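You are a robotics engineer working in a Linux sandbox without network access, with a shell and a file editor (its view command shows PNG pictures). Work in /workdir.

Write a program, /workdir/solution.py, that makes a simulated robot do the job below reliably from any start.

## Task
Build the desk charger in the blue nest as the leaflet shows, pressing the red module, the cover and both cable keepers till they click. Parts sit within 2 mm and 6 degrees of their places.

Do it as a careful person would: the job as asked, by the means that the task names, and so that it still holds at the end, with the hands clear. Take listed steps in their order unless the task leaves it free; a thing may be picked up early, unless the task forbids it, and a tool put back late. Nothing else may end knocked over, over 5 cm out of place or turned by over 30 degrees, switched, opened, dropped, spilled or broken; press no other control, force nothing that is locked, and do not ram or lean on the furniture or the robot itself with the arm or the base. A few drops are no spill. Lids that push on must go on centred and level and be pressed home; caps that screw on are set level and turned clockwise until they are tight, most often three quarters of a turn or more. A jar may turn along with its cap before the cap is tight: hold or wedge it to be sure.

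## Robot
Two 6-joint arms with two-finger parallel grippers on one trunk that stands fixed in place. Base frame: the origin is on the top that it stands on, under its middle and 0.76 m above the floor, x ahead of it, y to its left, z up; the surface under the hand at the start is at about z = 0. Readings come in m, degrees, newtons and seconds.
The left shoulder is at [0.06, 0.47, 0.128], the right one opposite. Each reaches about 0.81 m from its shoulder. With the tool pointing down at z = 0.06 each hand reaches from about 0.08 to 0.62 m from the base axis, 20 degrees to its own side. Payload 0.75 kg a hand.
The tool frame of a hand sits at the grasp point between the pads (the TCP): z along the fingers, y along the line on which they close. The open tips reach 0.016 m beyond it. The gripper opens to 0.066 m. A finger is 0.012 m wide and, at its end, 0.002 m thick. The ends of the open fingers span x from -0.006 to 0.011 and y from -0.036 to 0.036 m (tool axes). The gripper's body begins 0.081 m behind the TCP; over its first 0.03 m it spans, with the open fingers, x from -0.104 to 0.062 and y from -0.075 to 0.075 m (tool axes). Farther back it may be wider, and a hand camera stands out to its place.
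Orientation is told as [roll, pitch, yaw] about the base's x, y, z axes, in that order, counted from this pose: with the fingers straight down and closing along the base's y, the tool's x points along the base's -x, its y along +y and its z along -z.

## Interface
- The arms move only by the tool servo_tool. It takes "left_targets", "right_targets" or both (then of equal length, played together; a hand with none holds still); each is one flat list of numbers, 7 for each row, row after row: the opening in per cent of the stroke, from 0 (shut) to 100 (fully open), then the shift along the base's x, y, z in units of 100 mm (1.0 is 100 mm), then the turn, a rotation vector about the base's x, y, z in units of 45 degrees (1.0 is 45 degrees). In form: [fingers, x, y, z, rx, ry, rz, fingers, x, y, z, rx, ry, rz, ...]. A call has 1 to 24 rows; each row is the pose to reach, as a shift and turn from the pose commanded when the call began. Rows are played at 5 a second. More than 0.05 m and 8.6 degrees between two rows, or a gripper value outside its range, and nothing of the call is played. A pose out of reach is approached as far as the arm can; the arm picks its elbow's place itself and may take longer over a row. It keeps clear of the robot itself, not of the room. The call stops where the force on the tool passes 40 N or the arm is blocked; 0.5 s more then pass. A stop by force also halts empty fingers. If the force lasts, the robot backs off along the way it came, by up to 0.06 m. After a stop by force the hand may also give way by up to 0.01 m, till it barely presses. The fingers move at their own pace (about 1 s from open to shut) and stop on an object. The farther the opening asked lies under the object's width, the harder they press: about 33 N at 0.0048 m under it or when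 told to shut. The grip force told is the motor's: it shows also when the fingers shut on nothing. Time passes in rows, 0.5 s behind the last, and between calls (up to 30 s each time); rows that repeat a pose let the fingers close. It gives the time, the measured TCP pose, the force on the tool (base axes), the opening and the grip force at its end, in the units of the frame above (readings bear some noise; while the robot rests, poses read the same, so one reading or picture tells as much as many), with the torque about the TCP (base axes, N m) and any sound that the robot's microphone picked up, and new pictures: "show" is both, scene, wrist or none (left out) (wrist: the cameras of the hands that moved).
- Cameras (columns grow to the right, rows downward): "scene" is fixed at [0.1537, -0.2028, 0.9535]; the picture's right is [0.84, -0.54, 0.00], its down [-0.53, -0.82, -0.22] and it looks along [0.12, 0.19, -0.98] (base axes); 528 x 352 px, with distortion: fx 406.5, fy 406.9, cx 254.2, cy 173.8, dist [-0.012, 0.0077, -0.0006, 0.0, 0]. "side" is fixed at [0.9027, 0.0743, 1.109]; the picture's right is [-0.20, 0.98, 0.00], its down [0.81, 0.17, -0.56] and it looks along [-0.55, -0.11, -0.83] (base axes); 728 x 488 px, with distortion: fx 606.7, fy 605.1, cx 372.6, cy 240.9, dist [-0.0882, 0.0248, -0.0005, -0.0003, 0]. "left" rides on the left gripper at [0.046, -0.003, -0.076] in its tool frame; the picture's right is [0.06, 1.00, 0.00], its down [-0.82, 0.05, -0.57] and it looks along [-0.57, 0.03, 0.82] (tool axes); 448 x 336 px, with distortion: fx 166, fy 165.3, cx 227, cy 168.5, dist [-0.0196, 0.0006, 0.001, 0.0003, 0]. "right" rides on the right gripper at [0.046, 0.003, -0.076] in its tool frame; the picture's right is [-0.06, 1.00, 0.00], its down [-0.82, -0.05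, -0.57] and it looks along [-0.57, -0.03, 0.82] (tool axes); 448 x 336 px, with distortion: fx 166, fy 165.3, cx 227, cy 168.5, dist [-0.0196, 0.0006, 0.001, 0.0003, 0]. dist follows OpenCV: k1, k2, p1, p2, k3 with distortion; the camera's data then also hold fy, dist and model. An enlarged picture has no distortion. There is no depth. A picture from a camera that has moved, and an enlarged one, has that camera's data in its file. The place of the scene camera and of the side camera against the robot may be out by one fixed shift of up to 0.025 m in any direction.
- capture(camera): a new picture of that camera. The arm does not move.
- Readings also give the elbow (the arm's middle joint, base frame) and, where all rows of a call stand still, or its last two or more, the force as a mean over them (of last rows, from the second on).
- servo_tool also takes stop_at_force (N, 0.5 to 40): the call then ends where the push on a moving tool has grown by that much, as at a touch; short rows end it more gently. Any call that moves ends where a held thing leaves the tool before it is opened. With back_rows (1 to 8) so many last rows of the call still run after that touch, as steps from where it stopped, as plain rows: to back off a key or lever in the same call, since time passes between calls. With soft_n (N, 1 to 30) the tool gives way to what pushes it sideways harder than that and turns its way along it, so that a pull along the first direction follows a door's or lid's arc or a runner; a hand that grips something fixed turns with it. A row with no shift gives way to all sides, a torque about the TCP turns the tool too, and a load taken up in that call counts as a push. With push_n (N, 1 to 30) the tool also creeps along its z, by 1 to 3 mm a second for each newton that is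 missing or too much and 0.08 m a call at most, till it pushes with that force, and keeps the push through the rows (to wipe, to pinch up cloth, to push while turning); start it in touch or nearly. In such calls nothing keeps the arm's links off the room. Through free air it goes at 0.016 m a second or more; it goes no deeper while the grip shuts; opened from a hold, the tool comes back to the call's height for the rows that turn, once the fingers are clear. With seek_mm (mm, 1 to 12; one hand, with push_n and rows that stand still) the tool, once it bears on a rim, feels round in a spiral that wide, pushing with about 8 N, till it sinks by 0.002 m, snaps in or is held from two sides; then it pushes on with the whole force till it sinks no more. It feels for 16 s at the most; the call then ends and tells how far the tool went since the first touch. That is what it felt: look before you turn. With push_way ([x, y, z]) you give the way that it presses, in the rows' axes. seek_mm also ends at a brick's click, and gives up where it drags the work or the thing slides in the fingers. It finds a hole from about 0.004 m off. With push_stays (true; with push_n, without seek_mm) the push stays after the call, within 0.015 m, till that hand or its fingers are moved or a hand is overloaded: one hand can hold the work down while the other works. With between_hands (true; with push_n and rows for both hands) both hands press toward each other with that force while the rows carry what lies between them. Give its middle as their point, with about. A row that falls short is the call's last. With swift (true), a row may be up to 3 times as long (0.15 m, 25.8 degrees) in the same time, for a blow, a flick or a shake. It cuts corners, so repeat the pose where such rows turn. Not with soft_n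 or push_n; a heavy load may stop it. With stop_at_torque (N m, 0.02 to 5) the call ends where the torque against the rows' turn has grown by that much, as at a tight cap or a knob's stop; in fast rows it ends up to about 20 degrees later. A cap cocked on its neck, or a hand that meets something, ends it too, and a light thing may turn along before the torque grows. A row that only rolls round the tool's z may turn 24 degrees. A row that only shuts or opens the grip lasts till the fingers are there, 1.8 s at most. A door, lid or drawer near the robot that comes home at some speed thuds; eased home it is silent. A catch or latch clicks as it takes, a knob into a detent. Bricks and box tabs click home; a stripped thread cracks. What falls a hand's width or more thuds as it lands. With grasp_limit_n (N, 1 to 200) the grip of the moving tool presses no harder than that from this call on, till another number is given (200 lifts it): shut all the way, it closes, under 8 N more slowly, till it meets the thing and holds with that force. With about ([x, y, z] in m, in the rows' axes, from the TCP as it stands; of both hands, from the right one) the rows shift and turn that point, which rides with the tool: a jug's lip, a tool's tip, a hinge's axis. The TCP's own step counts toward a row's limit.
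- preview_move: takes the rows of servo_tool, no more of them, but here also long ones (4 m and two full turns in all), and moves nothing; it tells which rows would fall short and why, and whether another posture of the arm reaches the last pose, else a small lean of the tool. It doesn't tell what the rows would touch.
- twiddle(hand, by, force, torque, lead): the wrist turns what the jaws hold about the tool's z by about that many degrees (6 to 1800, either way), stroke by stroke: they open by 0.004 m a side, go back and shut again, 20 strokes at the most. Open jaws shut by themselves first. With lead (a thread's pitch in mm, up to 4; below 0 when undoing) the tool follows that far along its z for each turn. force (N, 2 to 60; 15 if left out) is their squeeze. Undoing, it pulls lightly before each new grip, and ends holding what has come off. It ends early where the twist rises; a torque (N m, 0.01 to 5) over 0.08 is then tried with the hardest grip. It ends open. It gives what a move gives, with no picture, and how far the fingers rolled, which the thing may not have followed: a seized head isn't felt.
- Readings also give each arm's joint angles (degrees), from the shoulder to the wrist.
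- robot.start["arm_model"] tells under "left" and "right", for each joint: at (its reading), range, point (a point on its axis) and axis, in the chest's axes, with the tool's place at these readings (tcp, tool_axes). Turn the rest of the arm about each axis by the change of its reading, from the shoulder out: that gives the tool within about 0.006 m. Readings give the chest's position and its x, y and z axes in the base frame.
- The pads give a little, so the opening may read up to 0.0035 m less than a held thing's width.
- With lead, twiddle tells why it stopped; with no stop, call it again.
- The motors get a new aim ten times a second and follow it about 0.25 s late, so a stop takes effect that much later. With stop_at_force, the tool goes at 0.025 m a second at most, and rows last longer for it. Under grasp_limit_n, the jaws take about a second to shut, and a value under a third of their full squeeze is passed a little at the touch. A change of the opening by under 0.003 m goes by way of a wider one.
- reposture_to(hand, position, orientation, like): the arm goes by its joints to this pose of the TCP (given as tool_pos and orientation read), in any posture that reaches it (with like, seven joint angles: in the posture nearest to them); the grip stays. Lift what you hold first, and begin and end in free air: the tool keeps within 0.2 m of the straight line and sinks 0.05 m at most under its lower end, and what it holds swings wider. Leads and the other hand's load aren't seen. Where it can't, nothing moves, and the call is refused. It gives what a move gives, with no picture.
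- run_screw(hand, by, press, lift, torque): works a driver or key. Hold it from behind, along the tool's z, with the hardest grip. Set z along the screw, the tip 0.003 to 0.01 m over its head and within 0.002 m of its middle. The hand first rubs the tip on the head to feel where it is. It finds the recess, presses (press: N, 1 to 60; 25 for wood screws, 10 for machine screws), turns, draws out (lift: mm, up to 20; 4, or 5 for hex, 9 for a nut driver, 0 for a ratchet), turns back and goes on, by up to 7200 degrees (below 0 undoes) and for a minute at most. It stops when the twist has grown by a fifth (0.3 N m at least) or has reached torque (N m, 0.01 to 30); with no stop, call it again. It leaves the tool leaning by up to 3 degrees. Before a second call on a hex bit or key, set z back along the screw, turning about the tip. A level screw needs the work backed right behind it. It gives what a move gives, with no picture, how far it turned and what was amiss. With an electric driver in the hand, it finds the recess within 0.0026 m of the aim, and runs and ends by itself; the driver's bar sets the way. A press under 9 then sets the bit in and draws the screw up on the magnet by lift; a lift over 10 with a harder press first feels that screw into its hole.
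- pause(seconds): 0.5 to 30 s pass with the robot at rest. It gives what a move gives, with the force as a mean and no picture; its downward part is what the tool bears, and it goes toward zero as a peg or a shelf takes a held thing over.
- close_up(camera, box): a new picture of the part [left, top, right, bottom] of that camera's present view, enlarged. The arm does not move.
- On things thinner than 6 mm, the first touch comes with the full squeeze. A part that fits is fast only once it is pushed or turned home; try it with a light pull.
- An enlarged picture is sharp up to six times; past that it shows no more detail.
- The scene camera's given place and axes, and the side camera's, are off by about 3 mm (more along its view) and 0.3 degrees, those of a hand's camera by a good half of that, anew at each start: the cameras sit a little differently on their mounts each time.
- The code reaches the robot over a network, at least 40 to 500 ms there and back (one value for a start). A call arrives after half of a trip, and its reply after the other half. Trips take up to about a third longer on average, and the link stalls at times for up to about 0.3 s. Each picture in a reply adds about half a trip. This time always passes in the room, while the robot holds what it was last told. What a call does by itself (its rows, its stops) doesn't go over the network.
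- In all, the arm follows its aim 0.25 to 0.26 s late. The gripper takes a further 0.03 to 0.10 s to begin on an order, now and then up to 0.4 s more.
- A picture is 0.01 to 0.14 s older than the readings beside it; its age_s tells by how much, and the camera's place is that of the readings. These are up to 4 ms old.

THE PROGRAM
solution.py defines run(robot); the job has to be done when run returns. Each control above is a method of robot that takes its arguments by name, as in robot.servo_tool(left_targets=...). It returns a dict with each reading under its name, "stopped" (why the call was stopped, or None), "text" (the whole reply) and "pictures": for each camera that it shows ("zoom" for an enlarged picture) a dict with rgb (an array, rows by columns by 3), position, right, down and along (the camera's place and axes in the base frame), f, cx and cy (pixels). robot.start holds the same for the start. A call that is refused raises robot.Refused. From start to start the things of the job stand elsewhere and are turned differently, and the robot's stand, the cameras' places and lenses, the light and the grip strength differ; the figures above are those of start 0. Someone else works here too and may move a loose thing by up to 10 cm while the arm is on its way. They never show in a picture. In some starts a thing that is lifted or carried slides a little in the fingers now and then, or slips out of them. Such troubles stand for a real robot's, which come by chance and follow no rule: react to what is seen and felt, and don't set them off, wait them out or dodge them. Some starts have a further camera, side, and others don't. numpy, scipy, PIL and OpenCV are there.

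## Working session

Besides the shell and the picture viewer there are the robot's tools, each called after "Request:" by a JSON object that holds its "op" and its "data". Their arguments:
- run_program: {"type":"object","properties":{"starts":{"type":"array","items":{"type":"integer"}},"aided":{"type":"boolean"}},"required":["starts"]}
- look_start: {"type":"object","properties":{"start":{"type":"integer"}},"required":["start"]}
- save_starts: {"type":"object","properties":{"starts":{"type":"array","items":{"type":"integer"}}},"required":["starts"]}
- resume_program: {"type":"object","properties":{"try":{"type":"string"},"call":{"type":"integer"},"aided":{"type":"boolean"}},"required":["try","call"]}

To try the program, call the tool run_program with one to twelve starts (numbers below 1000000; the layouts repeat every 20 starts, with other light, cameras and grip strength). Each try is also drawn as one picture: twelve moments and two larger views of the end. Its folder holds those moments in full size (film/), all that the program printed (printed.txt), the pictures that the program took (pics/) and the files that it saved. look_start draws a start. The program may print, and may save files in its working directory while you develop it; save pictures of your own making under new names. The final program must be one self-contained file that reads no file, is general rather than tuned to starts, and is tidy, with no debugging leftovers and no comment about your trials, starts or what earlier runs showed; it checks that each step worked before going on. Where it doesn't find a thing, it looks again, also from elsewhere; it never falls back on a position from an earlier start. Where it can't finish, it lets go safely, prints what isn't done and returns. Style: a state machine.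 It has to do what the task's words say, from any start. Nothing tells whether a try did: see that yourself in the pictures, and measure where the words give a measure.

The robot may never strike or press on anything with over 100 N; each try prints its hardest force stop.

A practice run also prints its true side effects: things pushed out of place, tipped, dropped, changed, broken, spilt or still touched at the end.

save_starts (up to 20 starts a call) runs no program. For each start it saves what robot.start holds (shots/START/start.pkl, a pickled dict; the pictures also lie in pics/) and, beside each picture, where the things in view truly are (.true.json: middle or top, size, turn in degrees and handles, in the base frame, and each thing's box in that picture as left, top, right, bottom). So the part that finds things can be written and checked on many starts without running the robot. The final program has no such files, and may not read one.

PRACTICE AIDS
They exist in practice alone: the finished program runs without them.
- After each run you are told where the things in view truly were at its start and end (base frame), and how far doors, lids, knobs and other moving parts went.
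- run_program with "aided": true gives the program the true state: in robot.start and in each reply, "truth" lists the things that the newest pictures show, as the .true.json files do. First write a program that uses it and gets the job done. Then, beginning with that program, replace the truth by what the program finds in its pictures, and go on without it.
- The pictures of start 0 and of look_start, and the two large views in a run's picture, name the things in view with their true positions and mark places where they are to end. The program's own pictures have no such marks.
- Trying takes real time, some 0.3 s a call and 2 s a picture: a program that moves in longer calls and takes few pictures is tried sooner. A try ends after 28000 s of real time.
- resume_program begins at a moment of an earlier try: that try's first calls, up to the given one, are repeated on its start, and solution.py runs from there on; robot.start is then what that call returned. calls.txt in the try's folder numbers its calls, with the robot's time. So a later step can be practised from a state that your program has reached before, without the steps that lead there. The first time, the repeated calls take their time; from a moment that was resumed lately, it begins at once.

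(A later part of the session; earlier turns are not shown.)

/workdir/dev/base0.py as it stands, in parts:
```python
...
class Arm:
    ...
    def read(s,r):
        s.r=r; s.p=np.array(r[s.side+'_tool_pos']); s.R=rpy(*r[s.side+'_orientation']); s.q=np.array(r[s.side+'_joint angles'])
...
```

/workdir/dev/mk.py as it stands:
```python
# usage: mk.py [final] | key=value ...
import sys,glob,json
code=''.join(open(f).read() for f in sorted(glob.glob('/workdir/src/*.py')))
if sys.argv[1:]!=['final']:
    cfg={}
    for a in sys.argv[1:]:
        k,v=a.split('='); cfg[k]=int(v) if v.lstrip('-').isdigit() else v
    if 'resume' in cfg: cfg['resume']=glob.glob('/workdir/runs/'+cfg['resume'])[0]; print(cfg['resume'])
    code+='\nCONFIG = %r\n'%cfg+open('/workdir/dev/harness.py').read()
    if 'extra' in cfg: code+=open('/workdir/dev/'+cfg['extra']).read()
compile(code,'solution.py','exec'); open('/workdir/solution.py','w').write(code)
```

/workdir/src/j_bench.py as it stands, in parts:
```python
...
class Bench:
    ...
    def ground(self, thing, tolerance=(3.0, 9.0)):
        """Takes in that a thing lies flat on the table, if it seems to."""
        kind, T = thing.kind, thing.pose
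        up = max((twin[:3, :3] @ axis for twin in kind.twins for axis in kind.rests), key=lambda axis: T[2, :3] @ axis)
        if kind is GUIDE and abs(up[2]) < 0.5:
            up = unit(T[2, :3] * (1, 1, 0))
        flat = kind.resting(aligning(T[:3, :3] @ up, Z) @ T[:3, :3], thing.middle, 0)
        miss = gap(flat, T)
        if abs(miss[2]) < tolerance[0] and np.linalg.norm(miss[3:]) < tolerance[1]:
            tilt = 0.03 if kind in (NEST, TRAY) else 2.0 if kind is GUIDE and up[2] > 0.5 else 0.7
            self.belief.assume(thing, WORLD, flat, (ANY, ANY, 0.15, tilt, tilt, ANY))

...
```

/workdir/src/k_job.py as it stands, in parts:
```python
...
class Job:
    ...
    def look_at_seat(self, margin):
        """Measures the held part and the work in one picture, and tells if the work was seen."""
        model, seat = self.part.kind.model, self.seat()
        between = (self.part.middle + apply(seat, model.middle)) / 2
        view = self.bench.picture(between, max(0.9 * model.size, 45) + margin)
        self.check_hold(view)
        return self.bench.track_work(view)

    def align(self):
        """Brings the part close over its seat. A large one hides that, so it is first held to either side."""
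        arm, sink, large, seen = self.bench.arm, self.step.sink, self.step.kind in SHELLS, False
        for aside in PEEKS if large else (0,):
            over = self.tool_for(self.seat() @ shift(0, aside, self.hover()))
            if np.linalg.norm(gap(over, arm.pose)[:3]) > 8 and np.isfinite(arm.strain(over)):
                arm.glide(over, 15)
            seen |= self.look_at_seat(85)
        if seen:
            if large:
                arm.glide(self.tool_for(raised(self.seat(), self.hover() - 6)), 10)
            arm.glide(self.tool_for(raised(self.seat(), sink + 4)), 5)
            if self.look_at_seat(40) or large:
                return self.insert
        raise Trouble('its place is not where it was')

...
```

```bash
cd /workdir && ls dev | tr '\n' ' '; echo; cat dev/rep.py | head -70; cat dev/harness.py | head -150
```

```text
P.json base0.py cad.py cad2.py cad_bak1.py cal.py data7.py e1.py e2.py e3.py e4.py e5.py e6.py e7.py ed.py end040.py fake.py faults.py harness.py ins.py lab.py lay0.pkl lay1.pkl lay10.pkl lay11.pkl lay12.pkl lay13.pkl lay14.pkl lay15.pkl lay16.pkl lay17.pkl lay18.pkl lay19.pkl lay2.pkl lay3.pkl lay4.pkl lay5.pkl lay6.pkl lay7.pkl lay8.pkl lay9.pkl lg.sh lint.py look_1067_blue.png lsp.py mk.py mont.py mv.py nest_poses.pkl pano7.py pecks.py pole.py pop.py rep.py replay.py rim.py rise.py sink.py slips.py snaps.py stat.py t3.py t6.py t7.py t_36.py t_41.py t_41b.py t_bright.py t_bright2.py t_dark.py t_fit.py t_fix.py t_lay.py t_loc.py t_pano.py t_plan.py t_plan2.py t_rec.py t_rel.py t_scan.py t_slip.py t_slip2.py t_toll.py t_tum.py t_tum2.py tr.py tune.py tune2.py x1.py x2.py x3.py x4.py 
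# offline replay helpers
import sys,re
sys.path.insert(0,'/workdir/dev')
from lab import *
exec(src())
np.set_printoptions(precision=2,suppress=True,linewidth=170)
KINDS={k:v for k,v in list(globals().items()) if isinstance(v,Kind)}
TRUE={'HOUSING':'lower housing','BOARD':'main board','GUIDE':'light guide','COOLER':'cooling block','MODULE':'control module','INLET':'mains inlet','ORANGE_PORT':'orange port block','BLUE_PORT':'blue port block','COVER':'top cover','KEEPER':'cable keeper','NEST':'assembly nest'}
def load(run,n):
    f='/workdir/runs/%s/v/%04d'%(run,n); d=pickle.load(open(f+'.pkl','rb'))
    v=View(dict(rgb=np.array(Image.open(f+'.png').convert('RGB')).astype(np.float32),f=d['f'],cx=d['centre'][0],cy=d['centre'][1]),d['camera']); v.d=d; v.name=run[4:]+':%d'%n
    return v
def block(v,skip,fingers=True):
    d=v.d
    v.blockers=[(FINGERS[s].model,d['tool']@shift(0,s*d['width']/2,0)) for s in SIDES]*fingers
    v.blockers+=[(KINDS[n].model,T) for k,(n,T,*_) in enumerate(d['things']) if k!=skip and np.linalg.norm(T[:3,3]-d['things'][skip][1][:3,3])<(KINDS[n].model.size/2+70)]
def room_of(d,skip):
    th=[Thing(KINDS[n],T) for k,(n,T,h,_) in enumerate(d['things']) if k!=skip and not h]
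    return Room(th[0],th[1:],np.zeros(Room.SHAPE,np.float32))
def truth_of(v,name,near):
    c=[t for t in v.d['truth'] or [] if t['name']==TRUE[name]]
    return min(c,key=lambda t:np.linalg.norm(np.array(t['centre'])*1000-near)) if c else None
def drawn(v,model,T,text=''):
    im=np.clip(v.picture['rgb'],0,255).astype(np.uint8).copy(); c=Contour(v,model,T,1500)
    if len(c.index)>5:
        c.lay(T); c.search(4)
        for p,s in zip(c.pixels,c.support()):
            x,y=int(round(p[0])),int(round(p[1]))
            if 0<=x<im.shape[1] and 0<=y<im.shape[0]: im[y,x]=(0,255,255) if s>0.35 else (255,0,255)
    cv2.putText(im,v.name+' '+text,(3,12),0,0.42,(255,255,0)); return im
def locates(pat):
    for d in sorted(glob.glob('/workdir/runs/'+pat)):
        run=os.path.basename(d); first=None
        if not os.path.exists(d+'/log.txt'): continue
        for line in open(d+'/log.txt'):
            w=line.split()
            if line.startswith('STATE'): first=int(w[1]) if 'find' in w else None
            elif w[:1]==['track'] and first is not None and w[1].isdigit(): first=int(w[1])
            elif w[:1]==['adopt'] and first is not None:
                ns=[n for n in range(first+1,int(w[1])+1) if os.path.exists(d+'/v/%04d.pkl'%n)]
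                mid=np.array([float(x) for x in re.search(r'\[(.*?)\]',line).group(1).split()])
                yield run,w[2],ns,mid
class FR:
    start=pickle.load(open('/workdir/shots/0/start.pkl','rb'))
def tiles_of(run,last):
    """the overhead tiles of the panorama that ended with call `last`"""
    d='/workdir/runs/'+run+'/pics/'; out=[]
    ns=sorted(int(os.path.basename(f).split('_')[0]) for f in glob.glob(d+'*_zoom.json'))
    groups=[]
    for n in ns:
        e=json.load(open(d+'%03d_zoom.json'%n))
        if e['position'][2]>0.7:
            e['n']=n
            if groups and groups[-1][-1]['n']==n-1 and groups[-1][-1]['position']==e['position']: groups[-1].append(e)
            else: groups.append([e])
    g=min(groups,key=lambda g:abs(g[-1]['n']-last))
    for e in g: e['rgb']=np.array(Image.open(d+'%03d_zoom.png'%e['n']).convert('RGB')).astype(np.float32)
    return g
def bench_of(run,last=0):
    g=tiles_of(run,last); cam=Camera('scene',g[0],camera_pose(g[0]))
    b=Bench(FR); b.overheads=[cam]; b.belief.admit(cam,spread(15,.3))
    for a in b.arms: a.joints=a.folded(150)
    return b,top_view(g,cam,WORK_AREA,1.5)
NM={id(v):k for k,v in KINDS.items()}


# ================= development harness (not part of the final program)
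import pickle, os, sys, time, io, json, traceback
from PIL import Image
np.set_printoptions(precision=2, suppress=True, linewidth=200)

LOGF = open('log.txt', 'w', buffering=1)
def log(*a): print(*a, file=LOGF)
_print = print
def print(*a, **k):
    _print(*a, **k)
    if 'file' not in k: _print('>>', *a, file=LOGF)
KINDS = {k: v for k, v in globals().items() if isinstance(v, Kind)}; KINDS.update(FP=FINGERS[1], FM=FINGERS[-1])
KNAME = {id(v): k for k, v in KINDS.items()}
def nm(t): return KNAME.get(id(t.kind), 'cam')
import zlib
REC = open('rec.bin', 'wb')
def record(x):
    try: pickle.dump(zlib.compress(pickle.dumps(x), 1), REC); REC.flush()
    except Exception as e: log('REC', repr(e))
class Counted:
    def __init__(s, r): s.r, s.n, s.start, s.Refused, s.truth, s.pics, s.clock = r, 0, r.start, r.Refused, {}, 0, 0; s.see(r.start)
    def see(s, rep):
        s.clock = rep.get('clock', s.clock); s.last = rep
        names = {t['name'] for t in rep.get('truth', [])}
        for n in names: s.truth[n] = [t for t in rep['truth'] if t['name'] == n]
    def __getattr__(s, k):
        f = getattr(s.r, k)
        def g(**kw):
            rep = f(**kw); s.n += 1; s.see(rep); record((k, kw, rep))
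            if rep.get('stopped'): log('   STOPPED', s.n, rep['stopped'])
            snd = {k: v for k, v in rep.items() if 'sound' in k or 'hear' in k}
            if snd: log('   SOUND', s.n, snd)
            return rep
        return g
def overlay(view, thing, T, ok):
    if not hasattr(view, 'im'): return
    c = Contour(view, thing.kind.model, T, 1500)
    if len(c.index) > 5:
        c.lay(T); c.search(4)
        for p, v in zip(c.pixels, c.support()):
            x, y = int(round(p[0])), int(round(p[1]))
            if 0 <= x < view.im.shape[1] and 0 <= y < view.im.shape[0]: view.im[y, x] = ((0, 255, 255) if v > 0.35 else (255, 0, 255)) if ok else (255, 0, 0)
    Image.fromarray(view.im).save(view.name + 'o.png')
def wrap(cls, name):
    def deco(f):
        old = getattr(cls, name)
        def new(*a, **k): return f(old, *a, **k)
        new.__name__ = name
        setattr(cls, name, new)
    return deco
os.makedirs('v', exist_ok=True)
@wrap(Camera, 'close_up')
def _(old, cam, *a):
    p = old(cam, *a); ROBOT.pic = p; return p
@wrap(Bench, 'picture')
def _(old, b, point, field):
    v = old(b, point, field); v.name = 'v/%04d' % ROBOT.n; v.im = np.clip(ROBOT.pic['rgb'], 0, 255).astype(np.uint8); Image.fromarray(v.im).save(v.name + '.png')
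    with open(v.name + '.pkl', 'wb') as f:
        pickle.dump(dict(f=v.f, centre=v.centre, camera=v.camera, tool=b.arm.pose, width=b.arm.width, side=b.arm.side, q=b.arm.joints,
                         things=[(nm(t), t.pose, bool(t.holder), t in b.fitted.values()) for t in [b.tray, b.nest] + b.parts], truth=ROBOT.last.get('truth')), f)
    return v
SEEN = []
@wrap(Belief, 'sight')
def _(old, *a, **k):
    r = old(*a, **k); SEEN.append(r); return r
@wrap(Belief, 'surprise')
def _(old, *a):
    r = old(*a); Belief.last = r; return r
@wrap(Bench, 'track')
def _(old, b, view, thing, *a, **k):
    SEEN.clear(); Belief.last = -1
    before = thing.pose
    ok = old(b, view, thing, *a, **k)
    T = max(SEEN, key=lambda r: r[1])[0]
    log('   track', getattr(view, 'name', 'v/top')[2:], nm(thing), 'OK' if ok else 'NO', 'sup', np.array([r[1] for r in SEEN]), 'inn', gap(T, before), 'z %.1f' % Belief.last)
    overlay(view, thing, T, ok)
    return ok
@wrap(Bench, 'adopt')
def _(old, b, thing, views, seen):
    old(b, thing, views, seen); T = thing.pose; overlay(views[-1], thing, seen[-1].T, True)
    log('   adopt', views[-1].name[2:], nm(thing), thing.middle, 'yaw %.1f tilt %.1f' % (yaw_of(T), tilt_of(T)), 'sup', np.array([s.support for s in seen]), 'z', np.array([apply(s.T, thing.kind.model.middle)[2] for s in seen]))
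@wrap(Arm, 'take')
def _(old, arm, reply):
    old(arm, reply); arm.force = np.array(reply[arm.side + '_ft_force'], float)
@wrap(Arm, 'anchor')
def _(old, arm):
    T = arm.reading; old(arm); log('   anchor', ROBOT.n, arm.side, gap(arm.reading, T))
@wrap(Arm, 'follow')
def _(old, arm, way, free=True, *a, **k):
    q0 = arm.joints; r = old(arm, way, free, *a, **k)
    log('     mv', ROBOT.n, arm.side[0], 'free' if free else 'cont', 'to', arm.pose[:3, 3], 'miss', gap(arm.pose, arm.true_pose(np.array(way[-1])))[:3], 'F', arm.force, 'w %.1f' % arm.width)
    if not r: MOVES.write(json.dumps([arm.side, list(q0), list(way[-1]), list(arm.joints), list(arm.inverse(arm.command)), list(arm.friction), len(way), free, list(arm.force), list(ROBOT.last[arm.side + '_ft_torque'])]) + '\n')
    return r
MOVES = open('moves.txt', 'w', buffering=1)
Job_misfit = Job.misfit
@wrap(Job, 'misfit')
def _(old, job, *a):
    r = old(job, *a); log('   misfit', r); return r
@wrap(Job, 'choose')
def _(old, job):
    r = old(job); p = job.plan
    if r.__name__ != 'pick': return r
    log('   plan %.2f' % p.cost, p.arm.side, 'w', p.width, 'final' if p.final else 'stage', 'lean %.0f/%.0f' % (180 - tilt_of(job.part.pose @ p.grip), 180 - tilt_of(p.goal @ p.grip)), 'tip', apply(p.grip, TIP), 'goal', p.goal[:3, 3])
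    return r
@wrap(Camera, 'panorama')
def _(old, cam, *a):
    v = old(cam, *a); ROBOT.pano = 'v/%04d' % ROBOT.n; Image.fromarray(np.clip(v.picture['rgb'], 0, 255).astype(np.uint8)).save(ROBOT.pano + 'p.jpg', quality=92); return v
@wrap(Bench, 'enter')
def _(old, b, part, T, cam):
    old(b, part, T, cam); log('   enter', nm(part), part.middle.round(0), 'yaw %.0f tilt %.0f' % (yaw_of(T), tilt_of(T)))
@wrap(Bench, 'lose')
def _(old, b, part):
    old(b, part); log('   lose', nm(part), part.middle.round(0))
@wrap(Bench, 'find_nest')
def _(old, b, *a):
    T = b.nest.pose; old(b, *a); log('   nest', b.nest.middle, 'moved', gap(b.nest.pose, T))
@wrap(Arm, 'bear_down')
def _(old, arm, f):
    r = old(arm, f); log('   bear', f, arm.pose[:3, 3], 'F', arm.force); return r
def run(robot):
    global ROBOT
    ROBOT = Counted(robot); record(dict(robot.start))
    t0 = time.time()
    def spy(name):
        old = getattr(Job, name)
        def new(job):
            log('STATE', ROBOT.n, job.step.name, name, 't=%.0f real=%.0f' % (ROBOT.clock, time.time() - t0))
            if len(job.bench.fitted) >= CONFIG.get('until', 99) or time.time() - t0 > CONFIG.get('limit', 3000): return None
            return old(job)
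        new.__name__ = name
        setattr(Job, name, new)
    for name in STATES: spy(name)
    for k in sorted(map(int, str(CONFIG.get('skip', '')).replace('_', ' ').split()), reverse=True): del STEPS[k]
    job = Job(ROBOT)
    try: job.run()
    except Exception as e: log(traceback.format_exc()); print('CRASH', repr(e)[:150])
    print('END done', len(job.bench.fitted), 'calls', ROBOT.n, 't=%.0f real=%.0f cpu=%.0f' % (ROBOT.clock, time.time() - t0, time.process_time()))
STATES = 'survey find choose pick carry put_down align insert press check accept recover review finish give_up search inspect'.split()
```

```bash
cd /workdir && export OMP_NUM_THREADS=1 OPENBLAS_NUM_THREADS=1 && python - <<'EOF'
def sub(f,a,b):
    s=open(f).read(); assert s.count(a)==1,(f,a); open(f,'w').write(s.replace(a,b))
sub('src/j_bench.py','"""Takes in that a thing lies flat on the table, if it seems to."""','"""Takes in that a thing lies flat on the table, if it seems to, or seems sunk into it."""')
sub('src/j_bench.py','if abs(miss[2]) < tolerance[0] and np.linalg.norm','if -tolerance[0] < miss[2] < 2 * tolerance[0] and np.linalg.norm')
sub('src/k_job.py','if self.look_at_seat(40) or large:\n','if self.look_at_seat(40) or large or self.look_at_seat(85):  # a close view may show too few edges\n')
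EOF
diff -r src bak/src_n; python dev/lint.py; python dev/mk.py limit=6000; timeout 400 python dev/fake.py 7 2>&1 | tail -4; python dev/mk.py final; cp solution.py bak/final_041.py; cp -r src bak/src_o; diff solution.py bak/final_040.py
```

```text
diff -r src/j_bench.py bak/src_n/j_bench.py
211c211
<         """Takes in that a thing lies flat on the table, if it seems to, or seems sunk into it."""
---
>         """Takes in that a thing lies flat on the table, if it seems to."""
218c218
<         if -tolerance[0] < miss[2] < 2 * tolerance[0] and np.linalg.norm(miss[3:]) < tolerance[1]:
---
>         if abs(miss[2]) < tolerance[0] and np.linalg.norm(miss[3:]) < tolerance[1]:
diff -r src/k_job.py bak/src_n/k_job.py
349c349
<             if self.look_at_seat(40) or large or self.look_at_seat(85):  # a close view may show too few edges
---
>             if self.look_at_seat(40) or large:
never read: ['__call__', '_']
no doc: ['nest_solids', 'cooler_solids', 'module_solids', 'keeper_solids', 'block_kind', 'fitted', 'sighted', '__call__', 'cheapest', 'judged', 'penalties']
lines 2767 >120: 0 >125: 0 >130: 0 max 120
    print(s.__name__); s=s()
                         ~^^
  File "<string>", line 2594, in insert
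Trouble: it has shifted in the fingers
1975c1975
<         """Takes in that a thing lies flat on the table, if it seems to, or seems sunk into it."""
---
>         """Takes in that a thing lies flat on the table, if it seems to."""
1982c1982
<         if -tolerance[0] < miss[2] < 2 * tolerance[0] and np.linalg.norm(miss[3:]) < tolerance[1]:
---
>         if abs(miss[2]) < tolerance[0] and np.linalg.norm(miss[3:]) < tolerance[1]:
2557c2557
<             if self.look_at_seat(40) or large or self.look_at_seat(85):  # a close view may show too few edges
---
>             if self.look_at_seat(40) or large:
```

Request:
{"op": "run_program", "data": {"starts": [1070,1071,1072,1073,1074,1075,1078,1080,1081,1085,1087,1094], "aided": false}}

```text
start 1070: the program ran to its end; ended at 931 s after 474 calls; force stops 0; side effects: none; picture: runs/041_start1070/film.png
truly, at the start (base frame, m): assembly nest middle [0.188, -0.068, 0.011], turned -63.0 degrees; lower housing middle [0.457, 0.04, 0.02], turned -90.0 degrees; main board middle [0.426, -0.2, 0.023], turned 38.0 degrees; mains inlet middle [0.345, 0.005, 0.023], turned 60.0 degrees; blue port block middle [0.295, -0.269, 0.011], turned -133.0 degrees; orange port block middle [0.23, 0.087, 0.011], turned -11.0 degrees; cooling block middle [0.522, -0.214, 0.005], turned 166.0 degrees; light guide middle [0.307, -0.314, 0.016], turned -9.0 degrees; control module middle [0.523, -0.171, 0.003], turned 158.0 degrees; top cover middle [0.457, -0.088, 0.018], turned -90.0 degrees; cable keeper middle [0.282, -0.193, 0.007], turned -148.0 degrees; cable keeper middle [0.268, 0.072, 0.008], turned 142.0 degrees; closing jig middle [0.33, 0.17, 0.021], turned -90.0 degrees; kit tray middle [0.395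, -0.072, 0.006], turned -90.0 degrees; screwed charger board middle [0.475, 0.17, 0.02], turned -80.0 degrees; torn foam tray middle [0.446, -0.344, 0.01], turned -105.0 degrees
truly, at the end (base frame, m): assembly nest middle [0.188, -0.068, 0.011], turned -63.0 degrees; lower housing middle [0.189, -0.067, 0.026], turned -63.0 degrees; main board middle [0.189, -0.067, 0.033], turned -63.0 degrees; mains inlet middle [0.166, -0.024, 0.033], turned -63.0 degrees; blue port block middle [0.223, -0.105, 0.033], turned -63.0 degrees; orange port block middle [0.199, -0.117, 0.033], turned -63.0 degrees; cooling block middle [0.188, -0.065, 0.033], turned 117.0 degrees; light guide middle [0.205, -0.089, 0.036], turned -65.0 degrees; control module middle [0.195, -0.078, 0.035], turned 117.0 degrees; top cover middle [0.189, -0.067, 0.042], turned -62.0 degrees; cable keeper middle [0.174, -0.039, 0.057], turned 118.0 degrees; cable keeper middle [0.185, -0.06, 0.057], turned -62.0 degrees; usb test plug middle [0.203, 0.475, 0.004], turned -90.0 degrees; fitted charger board middle [0.267, 0.386, 0.01], turned -105.0 degrees; tester power button middle [0.244, 0.525, 0.027], slid to -0.0 (shut 0.0, open 0.003); charger middle [0.278, 0.383, 0.01], turned -105.0 degrees
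truly, parts that move: feeder side door turns from 0 (shut) to 110 (open) degrees: 0 at the start, 0 to 0 on the way, 0 at the end; tester power button slides from 0 (shut) to 3 (open) mm: -0 at the start, -0 to -0 on the way, -0 at the end; test button slides from 0 (shut) to 3 (open) mm: -0 at the start, -0 to -0 on the way, -0 at the end
The charger is built.

start 1071: the program ran to its end; ended at 860 s after 485 calls; force stops 0; side effects: none; picture: runs/041_start1071/film.png
truly, at the start (base frame, m): assembly nest middle [0.195, 0.067, 0.011], turned 174.0 degrees; lower housing middle [0.435, 0.219, 0.022], turned 178.0 degrees; main board middle [0.455, -0.05, 0.022], turned -90.0 degrees; mains inlet middle [0.227, 0.198, 0.011], turned -109.0 degrees; blue port block middle [0.365, 0.003, 0.023], turned -26.0 degrees; orange port block middle [0.518, -0.057, 0.011], turned 20.0 degrees; cooling block middle [0.27, -0.098, 0.005], turned -150.0 degrees; light guide middle [0.269, -0.034, 0.006], turned 90.0 degrees; control module middle [0.213, 0.25, 0.003], turned -116.0 degrees; top cover middle [0.457, 0.062, 0.018], turned -90.0 degrees; cable keeper middle [0.218, -0.093, 0.008], turned 174.0 degrees; cable keeper middle [0.399, 0.114, 0.02], turned 168.0 degrees; closing jig middle [0.33, 0.32, 0.021], turned -90.0 degrees; kit tray middle [0.395, 0.078, 0.006], turned -90.0 degrees; screwed charger board middle [0.475, 0.32, 0.02], turned -80.0 degrees; torn foam tray middle [0.446, -0.194, 0.01], turned -105.0 degrees
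truly, at the end (base frame, m): assembly nest middle [0.195, 0.067, 0.011], turned 174.0 degrees; lower housing middle [0.195, 0.067, 0.026], turned -6.0 degrees; main board middle [0.195, 0.067, 0.033], turned -6.0 degrees; mains inlet middle [0.146, 0.072, 0.033], turned -6.0 degrees; blue port block middle [0.245, 0.075, 0.033], turned -6.0 degrees; orange port block middle [0.242, 0.049, 0.033], turned -6.0 degrees; cooling block middle [0.195, 0.067, 0.033], turned 174.0 degrees; light guide middle [0.222, 0.068, 0.036], turned -4.0 degrees; control module middle [0.208, 0.065, 0.035], turned 174.0 degrees; top cover middle [0.195, 0.067, 0.042], turned -6.0 degrees; cable keeper middle [0.187, 0.068, 0.057], turned 173.0 degrees; cable keeper middle [0.163, 0.07, 0.057], turned -6.0 degrees; electric screwdriver middle [0.268, -0.37, 0.02], turned -33.0 degrees; fitted charger board middle [0.291, 0.434, 0.01], turned -50.0 degrees
truly, parts that move: feeder side door turns from 0 (shut) to 110 (open) degrees: 0 at the start, 0 to 0 on the way, 0 at the end; direction switch slides from 0 (shut) to 12 (open) mm: 0 at the start, 0 to 0 on the way, 0 at the end
The charger is built.

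start 1072: the program ran to its end; ended at 1009 s after 573 calls; force stops 0; side effects: none; picture: runs/041_start1072/film.png
truly, at the start (base frame, m): assembly nest middle [0.21, -0.009, 0.011], turned -96.0 degrees; lower housing middle [0.457, 0.09, 0.02], turned -90.0 degrees; main board middle [0.455, -0.15, 0.022], turned -90.0 degrees; mains inlet middle [0.371, 0.137, 0.023], turned 75.0 degrees; blue port block middle [0.512, -0.133, 0.011], turned -45.0 degrees; orange port block middle [0.24, 0.147, 0.011], turned -109.0 degrees; cooling block middle [0.213, -0.224, 0.005], turned -162.0 degrees; light guide middle [0.185, 0.116, 0.016], turned -114.0 degrees; control module middle [0.2, -0.15, 0.003], turned 127.0 degrees; top cover middle [0.457, -0.038, 0.018], turned -90.0 degrees; cable keeper middle [0.364, -0.069, 0.02], turned 180.0 degrees; cable keeper middle [0.279, -0.12, 0.007], turned -21.0 degrees; torn foam tray middle [0.446, -0.294, 0.01], turned -105.0 degrees; feeder side door middle [0.445, -0.459, 0.271], turned to 0.0 degrees (shut 0.0, open 110.0); kit tray middle [0.395, -0.022, 0.006], turned -90.0 degrees; closing jig middle [0.33, 0.22, 0.021], turned -90.0 degrees
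truly, at the end (base frame, m): assembly nest middle [0.21, -0.009, 0.011], turned -96.0 degrees; lower housing middle [0.21, -0.008, 0.026], turned 84.0 degrees; main board middle [0.21, -0.009, 0.033], turned 83.0 degrees; mains inlet middle [0.205, -0.057, 0.033], turned 84.0 degrees; blue port block middle [0.203, 0.042, 0.033], turned 84.0 degrees; orange port block middle [0.229, 0.039, 0.033], turned 84.0 degrees; cooling block middle [0.21, -0.01, 0.033], turned -97.0 degrees; light guide middle [0.209, 0.018, 0.036], turned -124.0 degrees; control module middle [0.212, 0.004, 0.035], turned -97.0 degrees; top cover middle [0.21, -0.008, 0.042], turned 84.0 degrees; cable keeper middle [0.21, -0.016, 0.057], turned -96.0 degrees; cable keeper middle [0.207, -0.04, 0.057], turned 84.0 degrees; usb test plug middle [0.203, 0.525, 0.004], turned -90.0 degrees; fitted charger board middle [0.267, 0.436, 0.01], turned -105.0 degrees; electric screwdriver middle [0.268, -0.47, 0.02], turned -33.0 degrees; charger middle [0.278, 0.433, 0.01], turned -105.0 degrees
truly, parts that move: feeder side door turns from 0 (shut) to 110 (open) degrees: 0 at the start, 0 to 0 on the way, 0 at the end
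The charger is built.

start 1073: the program ran to its end; ended at 822 s after 468 calls; force stops 0; side effects: none; picture: runs/041_start1073/film.png
truly, at the start (base frame, m): assembly nest middle [0.23, 0.089, 0.011], turned -92.0 degrees; lower housing middle [0.457, 0.19, 0.02], turned -90.0 degrees; main board middle [0.455, -0.05, 0.022], turned -90.0 degrees; mains inlet middle [0.334, 0.084, 0.023], turned -92.0 degrees; blue port block middle [0.223, -0.059, 0.011], turned -101.0 degrees; orange port block middle [0.384, -0.014, 0.023], turned 99.0 degrees; cooling block middle [0.267, -0.07, 0.005], turned 163.0 degrees; light guide middle [0.327, -0.042, 0.024], turned 39.0 degrees; control module middle [0.269, 0.221, 0.003], turned -40.0 degrees; top cover middle [0.457, 0.062, 0.018], turned -90.0 degrees; cable keeper middle [0.319, 0.136, 0.02], turned -59.0 degrees; cable keeper middle [0.316, -0.11, 0.011], turned 151.0 degrees; torn foam tray middle [0.446, -0.194, 0.01], turned -105.0 degrees; feeder side door middle [0.445, -0.359, 0.271], turned to 0.0 degrees (shut 0.0, open 110.0); kit tray middle [0.395, 0.078, 0.006], turned -90.0 degrees; closing jig middle [0.33, 0.32, 0.021], turned -90.0 degrees
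truly, at the end (base frame, m): assembly nest middle [0.23, 0.089, 0.011], turned -92.0 degrees; lower housing middle [0.23, 0.089, 0.026], turned 89.0 degrees; main board middle [0.229, 0.089, 0.033], turned 88.0 degrees; mains inlet middle [0.228, 0.04, 0.033], turned 88.0 degrees; blue port block middle [0.218, 0.138, 0.033], turned 88.0 degrees; orange port block middle [0.244, 0.137, 0.033], turned 88.0 degrees; cooling block middle [0.229, 0.089, 0.033], turned -92.0 degrees; light guide middle [0.226, 0.117, 0.036], turned -92.0 degrees; control module middle [0.23, 0.102, 0.035], turned -91.0 degrees; top cover middle [0.23, 0.089, 0.042], turned 88.0 degrees; cable keeper middle [0.228, 0.057, 0.057], turned -92.0 degrees; cable keeper middle [0.229, 0.081, 0.057], turned -92.0 degrees; electric screwdriver middle [0.268, -0.37, 0.02], turned -33.0 degrees; fitted charger board middle [0.291, 0.434, 0.01], turned -50.0 degrees; fitted charger board middle [0.267, 0.536, 0.01], turned -105.0 degrees; usb test plug middle [0.203, 0.625, 0.004], turned -90.0 degrees
truly, parts that move: feeder side door turns from 0 (shut) to 110 (open) degrees: 0 at the start, 0 to 0 on the way, 0 at the end
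The charger is built.

start 1074: the program ran to its end; ended at 1268 s after 607 calls; force stops 0; side effects: none; picture: runs/041_start1074/film.png
truly, at the start (base frame, m): assembly nest middle [0.175, -0.053, 0.011], turned -106.0 degrees; lower housing middle [0.457, 0.14, 0.02], turned -90.0 degrees; main board middle [0.503, -0.095, 0.02], turned 91.0 degrees; mains inlet middle [0.223, 0.091, 0.011], turned 179.0 degrees; blue port block middle [0.322, 0.129, 0.023], turned 176.0 degrees; orange port block middle [0.283, 0.145, 0.011], turned -93.0 degrees; cooling block middle [0.507, 0.091, 0.009], turned -180.0 degrees; light guide middle [0.519, -0.029, 0.016], turned 147.0 degrees; control module middle [0.349, 0.214, 0.003], turned 160.0 degrees; top cover middle [0.457, 0.012, 0.018], turned -90.0 degrees; cable keeper middle [0.348, -0.158, 0.011], turned 180.0 degrees; cable keeper middle [0.364, 0.139, 0.02], turned -105.0 degrees; closing jig middle [0.33, 0.27, 0.021], turned -90.0 degrees; screwed charger board middle [0.475, 0.27, 0.02], turned -80.0 degrees; kit tray middle [0.395, 0.028, 0.006], turned -90.0 degrees; torn foam tray middle [0.446, -0.244, 0.01], turned -105.0 degrees
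truly, at the end (base frame, m): assembly nest middle [0.175, -0.053, 0.011], turned -106.0 degrees; lower housing middle [0.175, -0.053, 0.026], turned 74.0 degrees; main board middle [0.175, -0.053, 0.033], turned 74.0 degrees; mains inlet middle [0.161, -0.099, 0.033], turned 74.0 degrees; blue port block middle [0.176, -0.002, 0.033], turned 74.0 degrees; orange port block middle [0.201, -0.009, 0.033], turned 74.0 degrees; cooling block middle [0.174, -0.053, 0.033], turned -106.0 degrees; light guide middle [0.179, -0.026, 0.036], turned -74.0 degrees; control module middle [0.178, -0.04, 0.035], turned 73.0 degrees; top cover middle [0.175, -0.053, 0.042], turned 74.0 degrees; cable keeper middle [0.173, -0.06, 0.057], turned -106.0 degrees; cable keeper middle [0.166, -0.083, 0.057], turned 74.0 degrees; electric screwdriver middle [0.268, -0.42, 0.02], turned -33.0 degrees; usb test plug middle [0.203, 0.575, 0.004], turned -90.0 degrees; fitted charger board middle [0.267, 0.486, 0.01], turned -105.0 degrees; fitted charger board middle [0.291, 0.384, 0.01], turned -50.0 degrees
truly, parts that move: feeder side door turns from 0 (shut) to 110 (open) degrees: 0 at the start, 0 to 0 on the way, 0 at the end; direction switch slides from 0 (shut) to 12 (open) mm: 0 at the start, 0 to 0 on the way, 0 at the end
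cooling block: it does not sit in its place
The charger is built.

start 1075: the program ran to its end; ended at 1057 s after 546 calls; force stops 0; side effects: none; picture: runs/041_start1075/film.png
truly, at the start (base frame, m): assembly nest middle [0.187, -0.093, 0.011], turned -118.0 degrees; lower housing middle [0.457, 0.09, 0.02], turned -90.0 degrees; main board middle [0.343, -0.123, 0.023], turned 83.0 degrees; mains inlet middle [0.273, 0.039, 0.011], turned -101.0 degrees; blue port block middle [0.516, 0.035, 0.011], turned 178.0 degrees; orange port block middle [0.467, -0.143, 0.022], turned -38.0 degrees; cooling block middle [0.179, 0.087, 0.005], turned 63.0 degrees; light guide middle [0.51, 0.215, 0.016], turned 82.0 degrees; control module middle [0.417, 0.229, 0.003], turned 147.0 degrees; top cover middle [0.457, -0.038, 0.018], turned -90.0 degrees; cable keeper middle [0.389, 0.17, 0.007], turned 68.0 degrees; cable keeper middle [0.252, 0.149, 0.008], turned 117.0 degrees; closing jig middle [0.33, 0.22, 0.021], turned -90.0 degrees; screwed charger board middle [0.475, 0.22, 0.02], turned -80.0 degrees; kit tray middle [0.395, -0.022, 0.006], turned -90.0 degrees; fitted charger board middle [0.291, 0.334, 0.01], turned -50.0 degrees
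truly, at the end (base frame, m): assembly nest middle [0.187, -0.094, 0.011], turned -118.0 degrees; lower housing middle [0.187, -0.093, 0.026], turned 62.0 degrees; main board middle [0.187, -0.094, 0.033], turned 63.0 degrees; mains inlet middle [0.164, -0.136, 0.033], turned 62.0 degrees; blue port block middle [0.198, -0.044, 0.033], turned 62.0 degrees; orange port block middle [0.221, -0.056, 0.033], turned 62.0 degrees; cooling block middle [0.186, -0.095, 0.033], turned -117.0 degrees; light guide middle [0.195, -0.068, 0.036], turned 46.0 degrees; control module middle [0.193, -0.082, 0.035], turned -118.0 degrees; top cover middle [0.187, -0.093, 0.042], turned 62.0 degrees; cable keeper middle [0.172, -0.121, 0.057], turned -118.0 degrees; cable keeper middle [0.183, -0.1, 0.057], turned -118.0 degrees; usb test plug middle [0.203, 0.525, 0.004], turned -90.0 degrees; electric screwdriver middle [0.268, -0.47, 0.02], turned -33.0 degrees; fitted charger board middle [0.267, 0.436, 0.01], turned -105.0 degrees; charger middle [0.278, 0.433, 0.01], turned -105.0 degrees
truly, parts that move: feeder side door turns from 0 (shut) to 110 (open) degrees: 0 at the start, 0 to 0 on the way, 0 at the end; direction switch slides from 0 (shut) to 12 (open) mm: 0 at the start, 0 to 0 on the way, 0 at the end
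The charger is built.

start 1078: the program ran to its end; ended at 1197 s after 603 calls; force stops 0; side effects: none; picture: runs/041_start1078/film.png
truly, at the start (base frame, m): assembly nest middle [0.18, 0.058, 0.011], turned -158.0 degrees; lower housing middle [0.457, 0.19, 0.02], turned -90.0 degrees; main board middle [0.455, -0.05, 0.022], turned -90.0 degrees; mains inlet middle [0.33, -0.009, 0.023], turned 152.0 degrees; blue port block middle [0.389, 0.273, 0.009], turned 22.0 degrees; orange port block middle [0.285, -0.119, 0.009], turned -33.0 degrees; cooling block middle [0.517, 0.014, 0.005], turned 29.0 degrees; light guide middle [0.38, 0.126, 0.026], turned -92.0 degrees; control module middle [0.242, -0.059, 0.003], turned -71.0 degrees; top cover middle [0.457, 0.062, 0.018], turned -90.0 degrees; cable keeper middle [0.191, 0.199, 0.008], turned -45.0 degrees; cable keeper middle [0.287, -0.168, 0.008], turned -11.0 degrees; closing jig middle [0.33, 0.32, 0.021], turned -90.0 degrees; kit tray middle [0.395, 0.078, 0.006], turned -90.0 degrees; screwed charger board middle [0.475, 0.32, 0.02], turned -80.0 degrees; feeder side door middle [0.445, -0.359, 0.271], turned to 0.0 degrees (shut 0.0, open 110.0)
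truly, at the end (base frame, m): assembly nest middle [0.18, 0.058, 0.011], turned -158.0 degrees; lower housing middle [0.18, 0.057, 0.026], turned 22.0 degrees; main board middle [0.18, 0.057, 0.033], turned 22.0 degrees; mains inlet middle [0.135, 0.039, 0.033], turned 22.0 degrees; blue port block middle [0.22, 0.088, 0.033], turned 22.0 degrees; orange port block middle [0.23, 0.063, 0.033], turned 22.0 degrees; cooling block middle [0.179, 0.056, 0.033], turned -158.0 degrees; light guide middle [0.203, 0.071, 0.036], turned 19.0 degrees; control module middle [0.192, 0.062, 0.035], turned -158.0 degrees; top cover middle [0.18, 0.057, 0.042], turned 22.0 degrees; cable keeper middle [0.15, 0.045, 0.057], turned 22.0 degrees; cable keeper middle [0.172, 0.054, 0.057], turned -158.0 degrees; electric screwdriver middle [0.268, -0.37, 0.02], turned -33.0 degrees
truly, parts that move: feeder side door turns from 0 (shut) to 110 (open) degrees: 0 at the start, 0 to 0 on the way, 0 at the end; direction switch slides from 0 (shut) to 12 (open) mm: 0 at the start, 0 to 0 on the way, 0 at the end
The charger is built.

start 1080: the program ran to its end; ended at 999 s after 549 calls; force stops 0; side effects: none; picture: runs/041_start1080/film.png
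truly, at the start (base frame, m): assembly nest middle [0.19, -0.074, 0.011], turned -76.0 degrees; lower housing middle [0.46, 0.158, 0.021], turned 179.0 degrees; main board middle [0.517, -0.119, 0.018], turned -81.0 degrees; mains inlet middle [0.254, 0.15, 0.011], turned 110.0 degrees; blue port block middle [0.517, -0.065, 0.009], turned 6.0 degrees; orange port block middle [0.361, 0.066, 0.023], turned 162.0 degrees; cooling block middle [0.379, -0.142, 0.021], turned -90.0 degrees; light guide middle [0.277, 0.059, 0.016], turned 4.0 degrees; control module middle [0.202, 0.063, 0.003], turned -66.0 degrees; top cover middle [0.277, -0.223, 0.013], turned 178.0 degrees; cable keeper middle [0.445, -0.027, 0.02], turned -50.0 degrees; cable keeper middle [0.348, -0.014, 0.02], turned 127.0 degrees; kit tray middle [0.395, -0.022, 0.006], turned -90.0 degrees; closing jig middle [0.33, 0.22, 0.021], turned -90.0 degrees; screwed charger board middle [0.475, 0.22, 0.02], turned -80.0 degrees; feeder side door middle [0.445, -0.459, 0.271], turned to 0.0 degrees (shut 0.0, open 110.0)
truly, at the end (base frame, m): assembly nest middle [0.19, -0.074, 0.011], turned -76.0 degrees; lower housing middle [0.19, -0.075, 0.026], turned -76.0 degrees; main board middle [0.19, -0.075, 0.033], turned -75.0 degrees; mains inlet middle [0.178, -0.027, 0.033], turned -76.0 degrees; blue port block middle [0.215, -0.119, 0.033], turned -76.0 degrees; orange port block middle [0.189, -0.125, 0.033], turned -76.0 degrees; cooling block middle [0.19, -0.073, 0.033], turned 105.0 degrees; light guide middle [0.201, -0.1, 0.036], turned -108.0 degrees; control module middle [0.194, -0.087, 0.035], turned 105.0 degrees; top cover middle [0.19, -0.075, 0.042], turned -76.0 degrees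; cable keeper middle [0.183, -0.044, 0.057], turned -77.0 degrees; cable keeper middle [0.188, -0.067, 0.057], turned 104.0 degrees; usb test plug middle [0.203, 0.525, 0.004], turned -90.0 degrees; fitted charger board middle [0.267, 0.436, 0.01], turned -105.0 degrees; charger middle [0.278, 0.433, 0.01], turned -105.0 degrees; electric screwdriver middle [0.268, -0.47, 0.02], turned -33.0 degrees
truly, parts that move: feeder side door turns from 0 (shut) to 110 (open) degrees: 0 at the start, 0 to 0 on the way, 0 at the end; direction switch slides from 0 (shut) to 12 (open) mm: 0 at the start, 0 to 0 on the way, 0 at the end; tester power button slides from 0 (shut) to 3 (open) mm: -0 at the start, -0 to -0 on the way, -0 at the end
The charger is built.

start 1081: the program ran to its end; ended at 961 s after 555 calls; force stops 0; side effects: none; picture: runs/041_start1081/film.png
truly, at the start (base frame, m): assembly nest middle [0.226, -0.028, 0.011], turned -85.0 degrees; lower housing middle [0.457, 0.09, 0.02], turned -90.0 degrees; main board middle [0.455, -0.15, 0.022], turned -90.0 degrees; mains inlet middle [0.515, 0.114, 0.011], turned -129.0 degrees; blue port block middle [0.507, -0.143, 0.011], turned 176.0 degrees; orange port block middle [0.206, -0.152, 0.011], turned -100.0 degrees; cooling block middle [0.275, -0.185, 0.005], turned -129.0 degrees; light guide middle [0.19, 0.098, 0.016], turned -177.0 degrees; control module middle [0.261, 0.133, 0.003], turned 7.0 degrees; top cover middle [0.457, -0.038, 0.018], turned -90.0 degrees; cable keeper middle [0.327, 0.021, 0.02], turned 179.0 degrees; cable keeper middle [0.369, -0.129, 0.02], turned -87.0 degrees; closing jig middle [0.33, 0.22, 0.021], turned -90.0 degrees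; kit tray middle [0.395, -0.022, 0.006], turned -90.0 degrees; screwed charger board middle [0.475, 0.22, 0.02], turned -80.0 degrees; torn foam tray middle [0.446, -0.294, 0.01], turned -105.0 degrees
truly, at the end (base frame, m): assembly nest middle [0.226, -0.028, 0.011], turned -85.0 degrees; lower housing middle [0.226, -0.028, 0.026], turned -86.0 degrees; main board middle [0.226, -0.028, 0.033], turned -86.0 degrees; mains inlet middle [0.223, 0.02, 0.033], turned -86.0 degrees; blue port block middle [0.243, -0.076, 0.033], turned -86.0 degrees; orange port block middle [0.217, -0.078, 0.033], turned -86.0 degrees; cooling block middle [0.227, -0.027, 0.033], turned 95.0 degrees; light guide middle [0.232, -0.055, 0.036], turned -177.0 degrees; control module middle [0.227, -0.041, 0.035], turned 94.0 degrees; top cover middle [0.226, -0.028, 0.042], turned -86.0 degrees; cable keeper middle [0.224, 0.004, 0.057], turned 94.0 degrees; cable keeper middle [0.226, -0.02, 0.057], turned 94.0 degrees; usb test plug middle [0.203, 0.525, 0.004], turned -90.0 degrees; fitted charger board middle [0.267, 0.436, 0.01], turned -105.0 degrees; charger middle [0.278, 0.433, 0.01], turned -105.0 degrees; electric screwdriver middle [0.268, -0.47, 0.02], turned -33.0 degrees
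truly, parts that move: feeder side door turns from 0 (shut) to 110 (open) degrees: 0 at the start, 0 to 0 on the way, 0 at the end; tester power button slides from 0 (shut) to 3 (open) mm: -0 at the start, -0 to -0 on the way, -0 at the end
red module: it is no longer where it was seen
The charger is built.

start 1085: the program ran to its end; ended at 1034 s after 516 calls; force stops 0; side effects: none; picture: runs/041_start1085/film.png
truly, at the start (base frame, m): assembly nest middle [0.188, -0.107, 0.011], turned -112.0 degrees; lower housing middle [0.446, -0.02, 0.022], turned -16.0 degrees; main board middle [0.455, -0.25, 0.022], turned -90.0 degrees; mains inlet middle [0.414, 0.086, 0.011], turned -151.0 degrees; blue port block middle [0.262, -0.266, 0.011], turned 136.0 degrees; orange port block middle [0.521, -0.161, 0.011], turned 145.0 degrees; cooling block middle [0.385, -0.157, 0.017], turned -18.0 degrees; light guide middle [0.22, 0.042, 0.016], turned -46.0 degrees; control module middle [0.27, -0.08, 0.003], turned -12.0 degrees; top cover middle [0.457, -0.138, 0.018], turned -90.0 degrees; cable keeper middle [0.534, 0.102, 0.008], turned 161.0 degrees; cable keeper middle [0.266, -0.375, 0.008], turned 106.0 degrees; closing jig middle [0.33, 0.12, 0.021], turned -90.0 degrees; screwed charger board middle [0.475, 0.12, 0.02], turned -80.0 degrees; kit tray middle [0.395, -0.122, 0.006], turned -90.0 degrees; feeder side door middle [0.445, -0.559, 0.271], turned to 0.0 degrees (shut 0.0, open 110.0)
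truly, at the end (base frame, m): assembly nest middle [0.188, -0.107, 0.011], turned -112.0 degrees; lower housing middle [0.188, -0.106, 0.026], turned 67.0 degrees; main board middle [0.188, -0.106, 0.033], turned 67.0 degrees; mains inlet middle [0.169, -0.151, 0.033], turned 68.0 degrees; blue port block middle [0.194, -0.056, 0.033], turned 68.0 degrees; orange port block middle [0.218, -0.066, 0.033], turned 68.0 degrees; cooling block middle [0.187, -0.107, 0.033], turned -114.0 degrees; light guide middle [0.195, -0.08, 0.036], turned -72.0 degrees; control module middle [0.193, -0.094, 0.035], turned -113.0 degrees; top cover middle [0.188, -0.106, 0.042], turned 68.0 degrees; cable keeper middle [0.176, -0.136, 0.057], turned 68.0 degrees; cable keeper middle [0.185, -0.114, 0.057], turned -112.0 degrees; usb test plug middle [0.203, 0.425, 0.004], turned -90.0 degrees; tester power button middle [0.244, 0.475, 0.027], slid to -0.0 (shut 0.0, open 0.003); test button middle [0.244, 0.522, 0.027], slid to -0.0 (shut 0.0, open 0.003); fitted charger board middle [0.267, 0.336, 0.01], turned -105.0 degrees
truly, parts that move: feeder side door turns from 0 (shut) to 110 (open) degrees: 0 at the start, 0 to 0 on the way, 0 at the end; tester power button slides from 0 (shut) to 3 (open) mm: -0 at the start, -0 to -0 on the way, -0 at the end; direction switch slides from 0 (shut) to 12 (open) mm: 0 at the start, 0 to 0 on the way, 0 at the end; test button slides from 0 (shut) to 3 (open) mm: -0 at the start, -0 to -0 on the way, -0 at the end
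The charger is built.

start 1087: the program ran to its end; ended at 1042 s after 498 calls; force stops 0; side effects: none; picture: runs/041_start1087/film.png
truly, at the start (base frame, m): assembly nest middle [0.179, -0.134, 0.011], turned 105.0 degrees; lower housing middle [0.457, 0.04, 0.02], turned -90.0 degrees; main board middle [0.308, -0.26, 0.02], turned -28.0 degrees; mains inlet middle [0.222, 0.046, 0.011], turned -91.0 degrees; blue port block middle [0.345, -0.148, 0.023], turned -165.0 degrees; orange port block middle [0.346, -0.082, 0.023], turned -73.0 degrees; cooling block middle [0.506, -0.225, 0.012], turned -180.0 degrees; light guide middle [0.177, 0.031, 0.016], turned 112.0 degrees; control module middle [0.325, 0.048, 0.018], turned -90.0 degrees; top cover middle [0.457, -0.088, 0.018], turned -90.0 degrees; cable keeper middle [0.275, 0.092, 0.008], turned 34.0 degrees; cable keeper middle [0.469, -0.186, 0.019], turned -88.0 degrees; closing jig middle [0.33, 0.17, 0.021], turned -90.0 degrees; kit tray middle [0.395, -0.072, 0.006], turned -90.0 degrees; screwed charger board middle [0.475, 0.17, 0.02], turned -80.0 degrees; unscrewed charger board middle [0.59, 0.148, 0.03], turned -86.0 degrees
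truly, at the end (base frame, m): assembly nest middle [0.179, -0.134, 0.011], turned 105.0 degrees; lower housing middle [0.179, -0.134, 0.026], turned -75.0 degrees; main board middle [0.179, -0.134, 0.033], turned -75.0 degrees; mains inlet middle [0.166, -0.086, 0.033], turned -75.0 degrees; blue port block middle [0.204, -0.177, 0.033], turned -75.0 degrees; orange port block middle [0.179, -0.184, 0.033], turned -75.0 degrees; cooling block middle [0.178, -0.133, 0.033], turned -75.0 degrees; light guide middle [0.19, -0.159, 0.036], turned -42.0 degrees; control module middle [0.182, -0.146, 0.035], turned -75.0 degrees; top cover middle [0.179, -0.134, 0.042], turned -75.0 degrees; cable keeper middle [0.177, -0.126, 0.057], turned -75.0 degrees; cable keeper middle [0.17, -0.103, 0.057], turned 105.0 degrees; usb test plug middle [0.203, 0.475, 0.004], turned -90.0 degrees; fitted charger board middle [0.267, 0.386, 0.01], turned -105.0 degrees; tester power button middle [0.244, 0.525, 0.027], slid to -0.0 (shut 0.0, open 0.003); charger middle [0.278, 0.383, 0.01], turned -105.0 degrees
truly, parts that move: feeder side door turns from 0 (shut) to 110 (open) degrees: 0 at the start, 0 to 0 on the way, 0 at the end; tester power button slides from 0 (shut) to 3 (open) mm: -0 at the start, -0 to -0 on the way, -0 at the end; test button slides from 0 (shut) to 3 (open) mm: -0 at the start, -0 to -0 on the way, -0 at the end
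cooling block: the fingers did not close on it as planned
The charger is built.

start 1094: the program ran to its end; ended at 1182 s after 647 calls; force stops 0; side effects: none; picture: runs/041_start1094/film.png
truly, at the start (base frame, m): assembly nest middle [0.175, -0.053, 0.011], turned -106.0 degrees; lower housing middle [0.457, 0.14, 0.02], turned -90.0 degrees; main board middle [0.503, -0.095, 0.02], turned 91.0 degrees; mains inlet middle [0.223, 0.091, 0.011], turned 179.0 degrees; blue port block middle [0.322, 0.129, 0.023], turned 176.0 degrees; orange port block middle [0.283, 0.145, 0.011], turned -93.0 degrees; cooling block middle [0.507, 0.091, 0.009], turned -180.0 degrees; light guide middle [0.519, -0.029, 0.016], turned 147.0 degrees; control module middle [0.349, 0.214, 0.003], turned 160.0 degrees; top cover middle [0.457, 0.012, 0.018], turned -90.0 degrees; cable keeper middle [0.348, -0.158, 0.011], turned 180.0 degrees; cable keeper middle [0.364, 0.139, 0.02], turned -105.0 degrees; closing jig middle [0.33, 0.27, 0.021], turned -90.0 degrees; screwed charger board middle [0.475, 0.27, 0.02], turned -80.0 degrees; screwed charger board middle [0.49, 0.36, 0.02], turned -110.0 degrees; kit tray middle [0.395, 0.028, 0.006], turned -90.0 degrees
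truly, at the end (base frame, m): assembly nest middle [0.175, -0.053, 0.011], turned -106.0 degrees; lower housing middle [0.175, -0.054, 0.026], turned 74.0 degrees; main board middle [0.175, -0.054, 0.033], turned 74.0 degrees; mains inlet middle [0.162, -0.101, 0.033], turned 74.0 degrees; blue port block middle [0.176, -0.003, 0.033], turned 74.0 degrees; orange port block middle [0.201, -0.01, 0.033], turned 74.0 degrees; light guide middle [0.179, -0.026, 0.036], turned 74.0 degrees; control module middle [0.179, -0.041, 0.035], turned 73.0 degrees; top cover middle [0.175, -0.054, 0.042], turned 75.0 degrees; cable keeper middle [0.173, -0.061, 0.057], turned -105.0 degrees; cable keeper middle [0.167, -0.085, 0.057], turned 74.0 degrees; electric screwdriver middle [0.268, -0.42, 0.02], turned -33.0 degrees; usb test plug middle [0.203, 0.575, 0.004], turned -90.0 degrees; fitted charger board middle [0.267, 0.486, 0.01], turned -105.0 degrees; fitted charger board middle [0.291, 0.384, 0.01], turned -50.0 degrees; charger middle [0.278, 0.483, 0.01], turned -105.0 degrees
truly, parts that move: feeder side door turns from 0 (shut) to 110 (open) degrees: 0 at the start, 0 to 0 on the way, 0 at the end; direction switch slides from 0 (shut) to 12 (open) mm: 0 at the start, 0 to 0 on the way, 0 at the end
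top cover: the right hand was stopped on its way
The charger is built.
```

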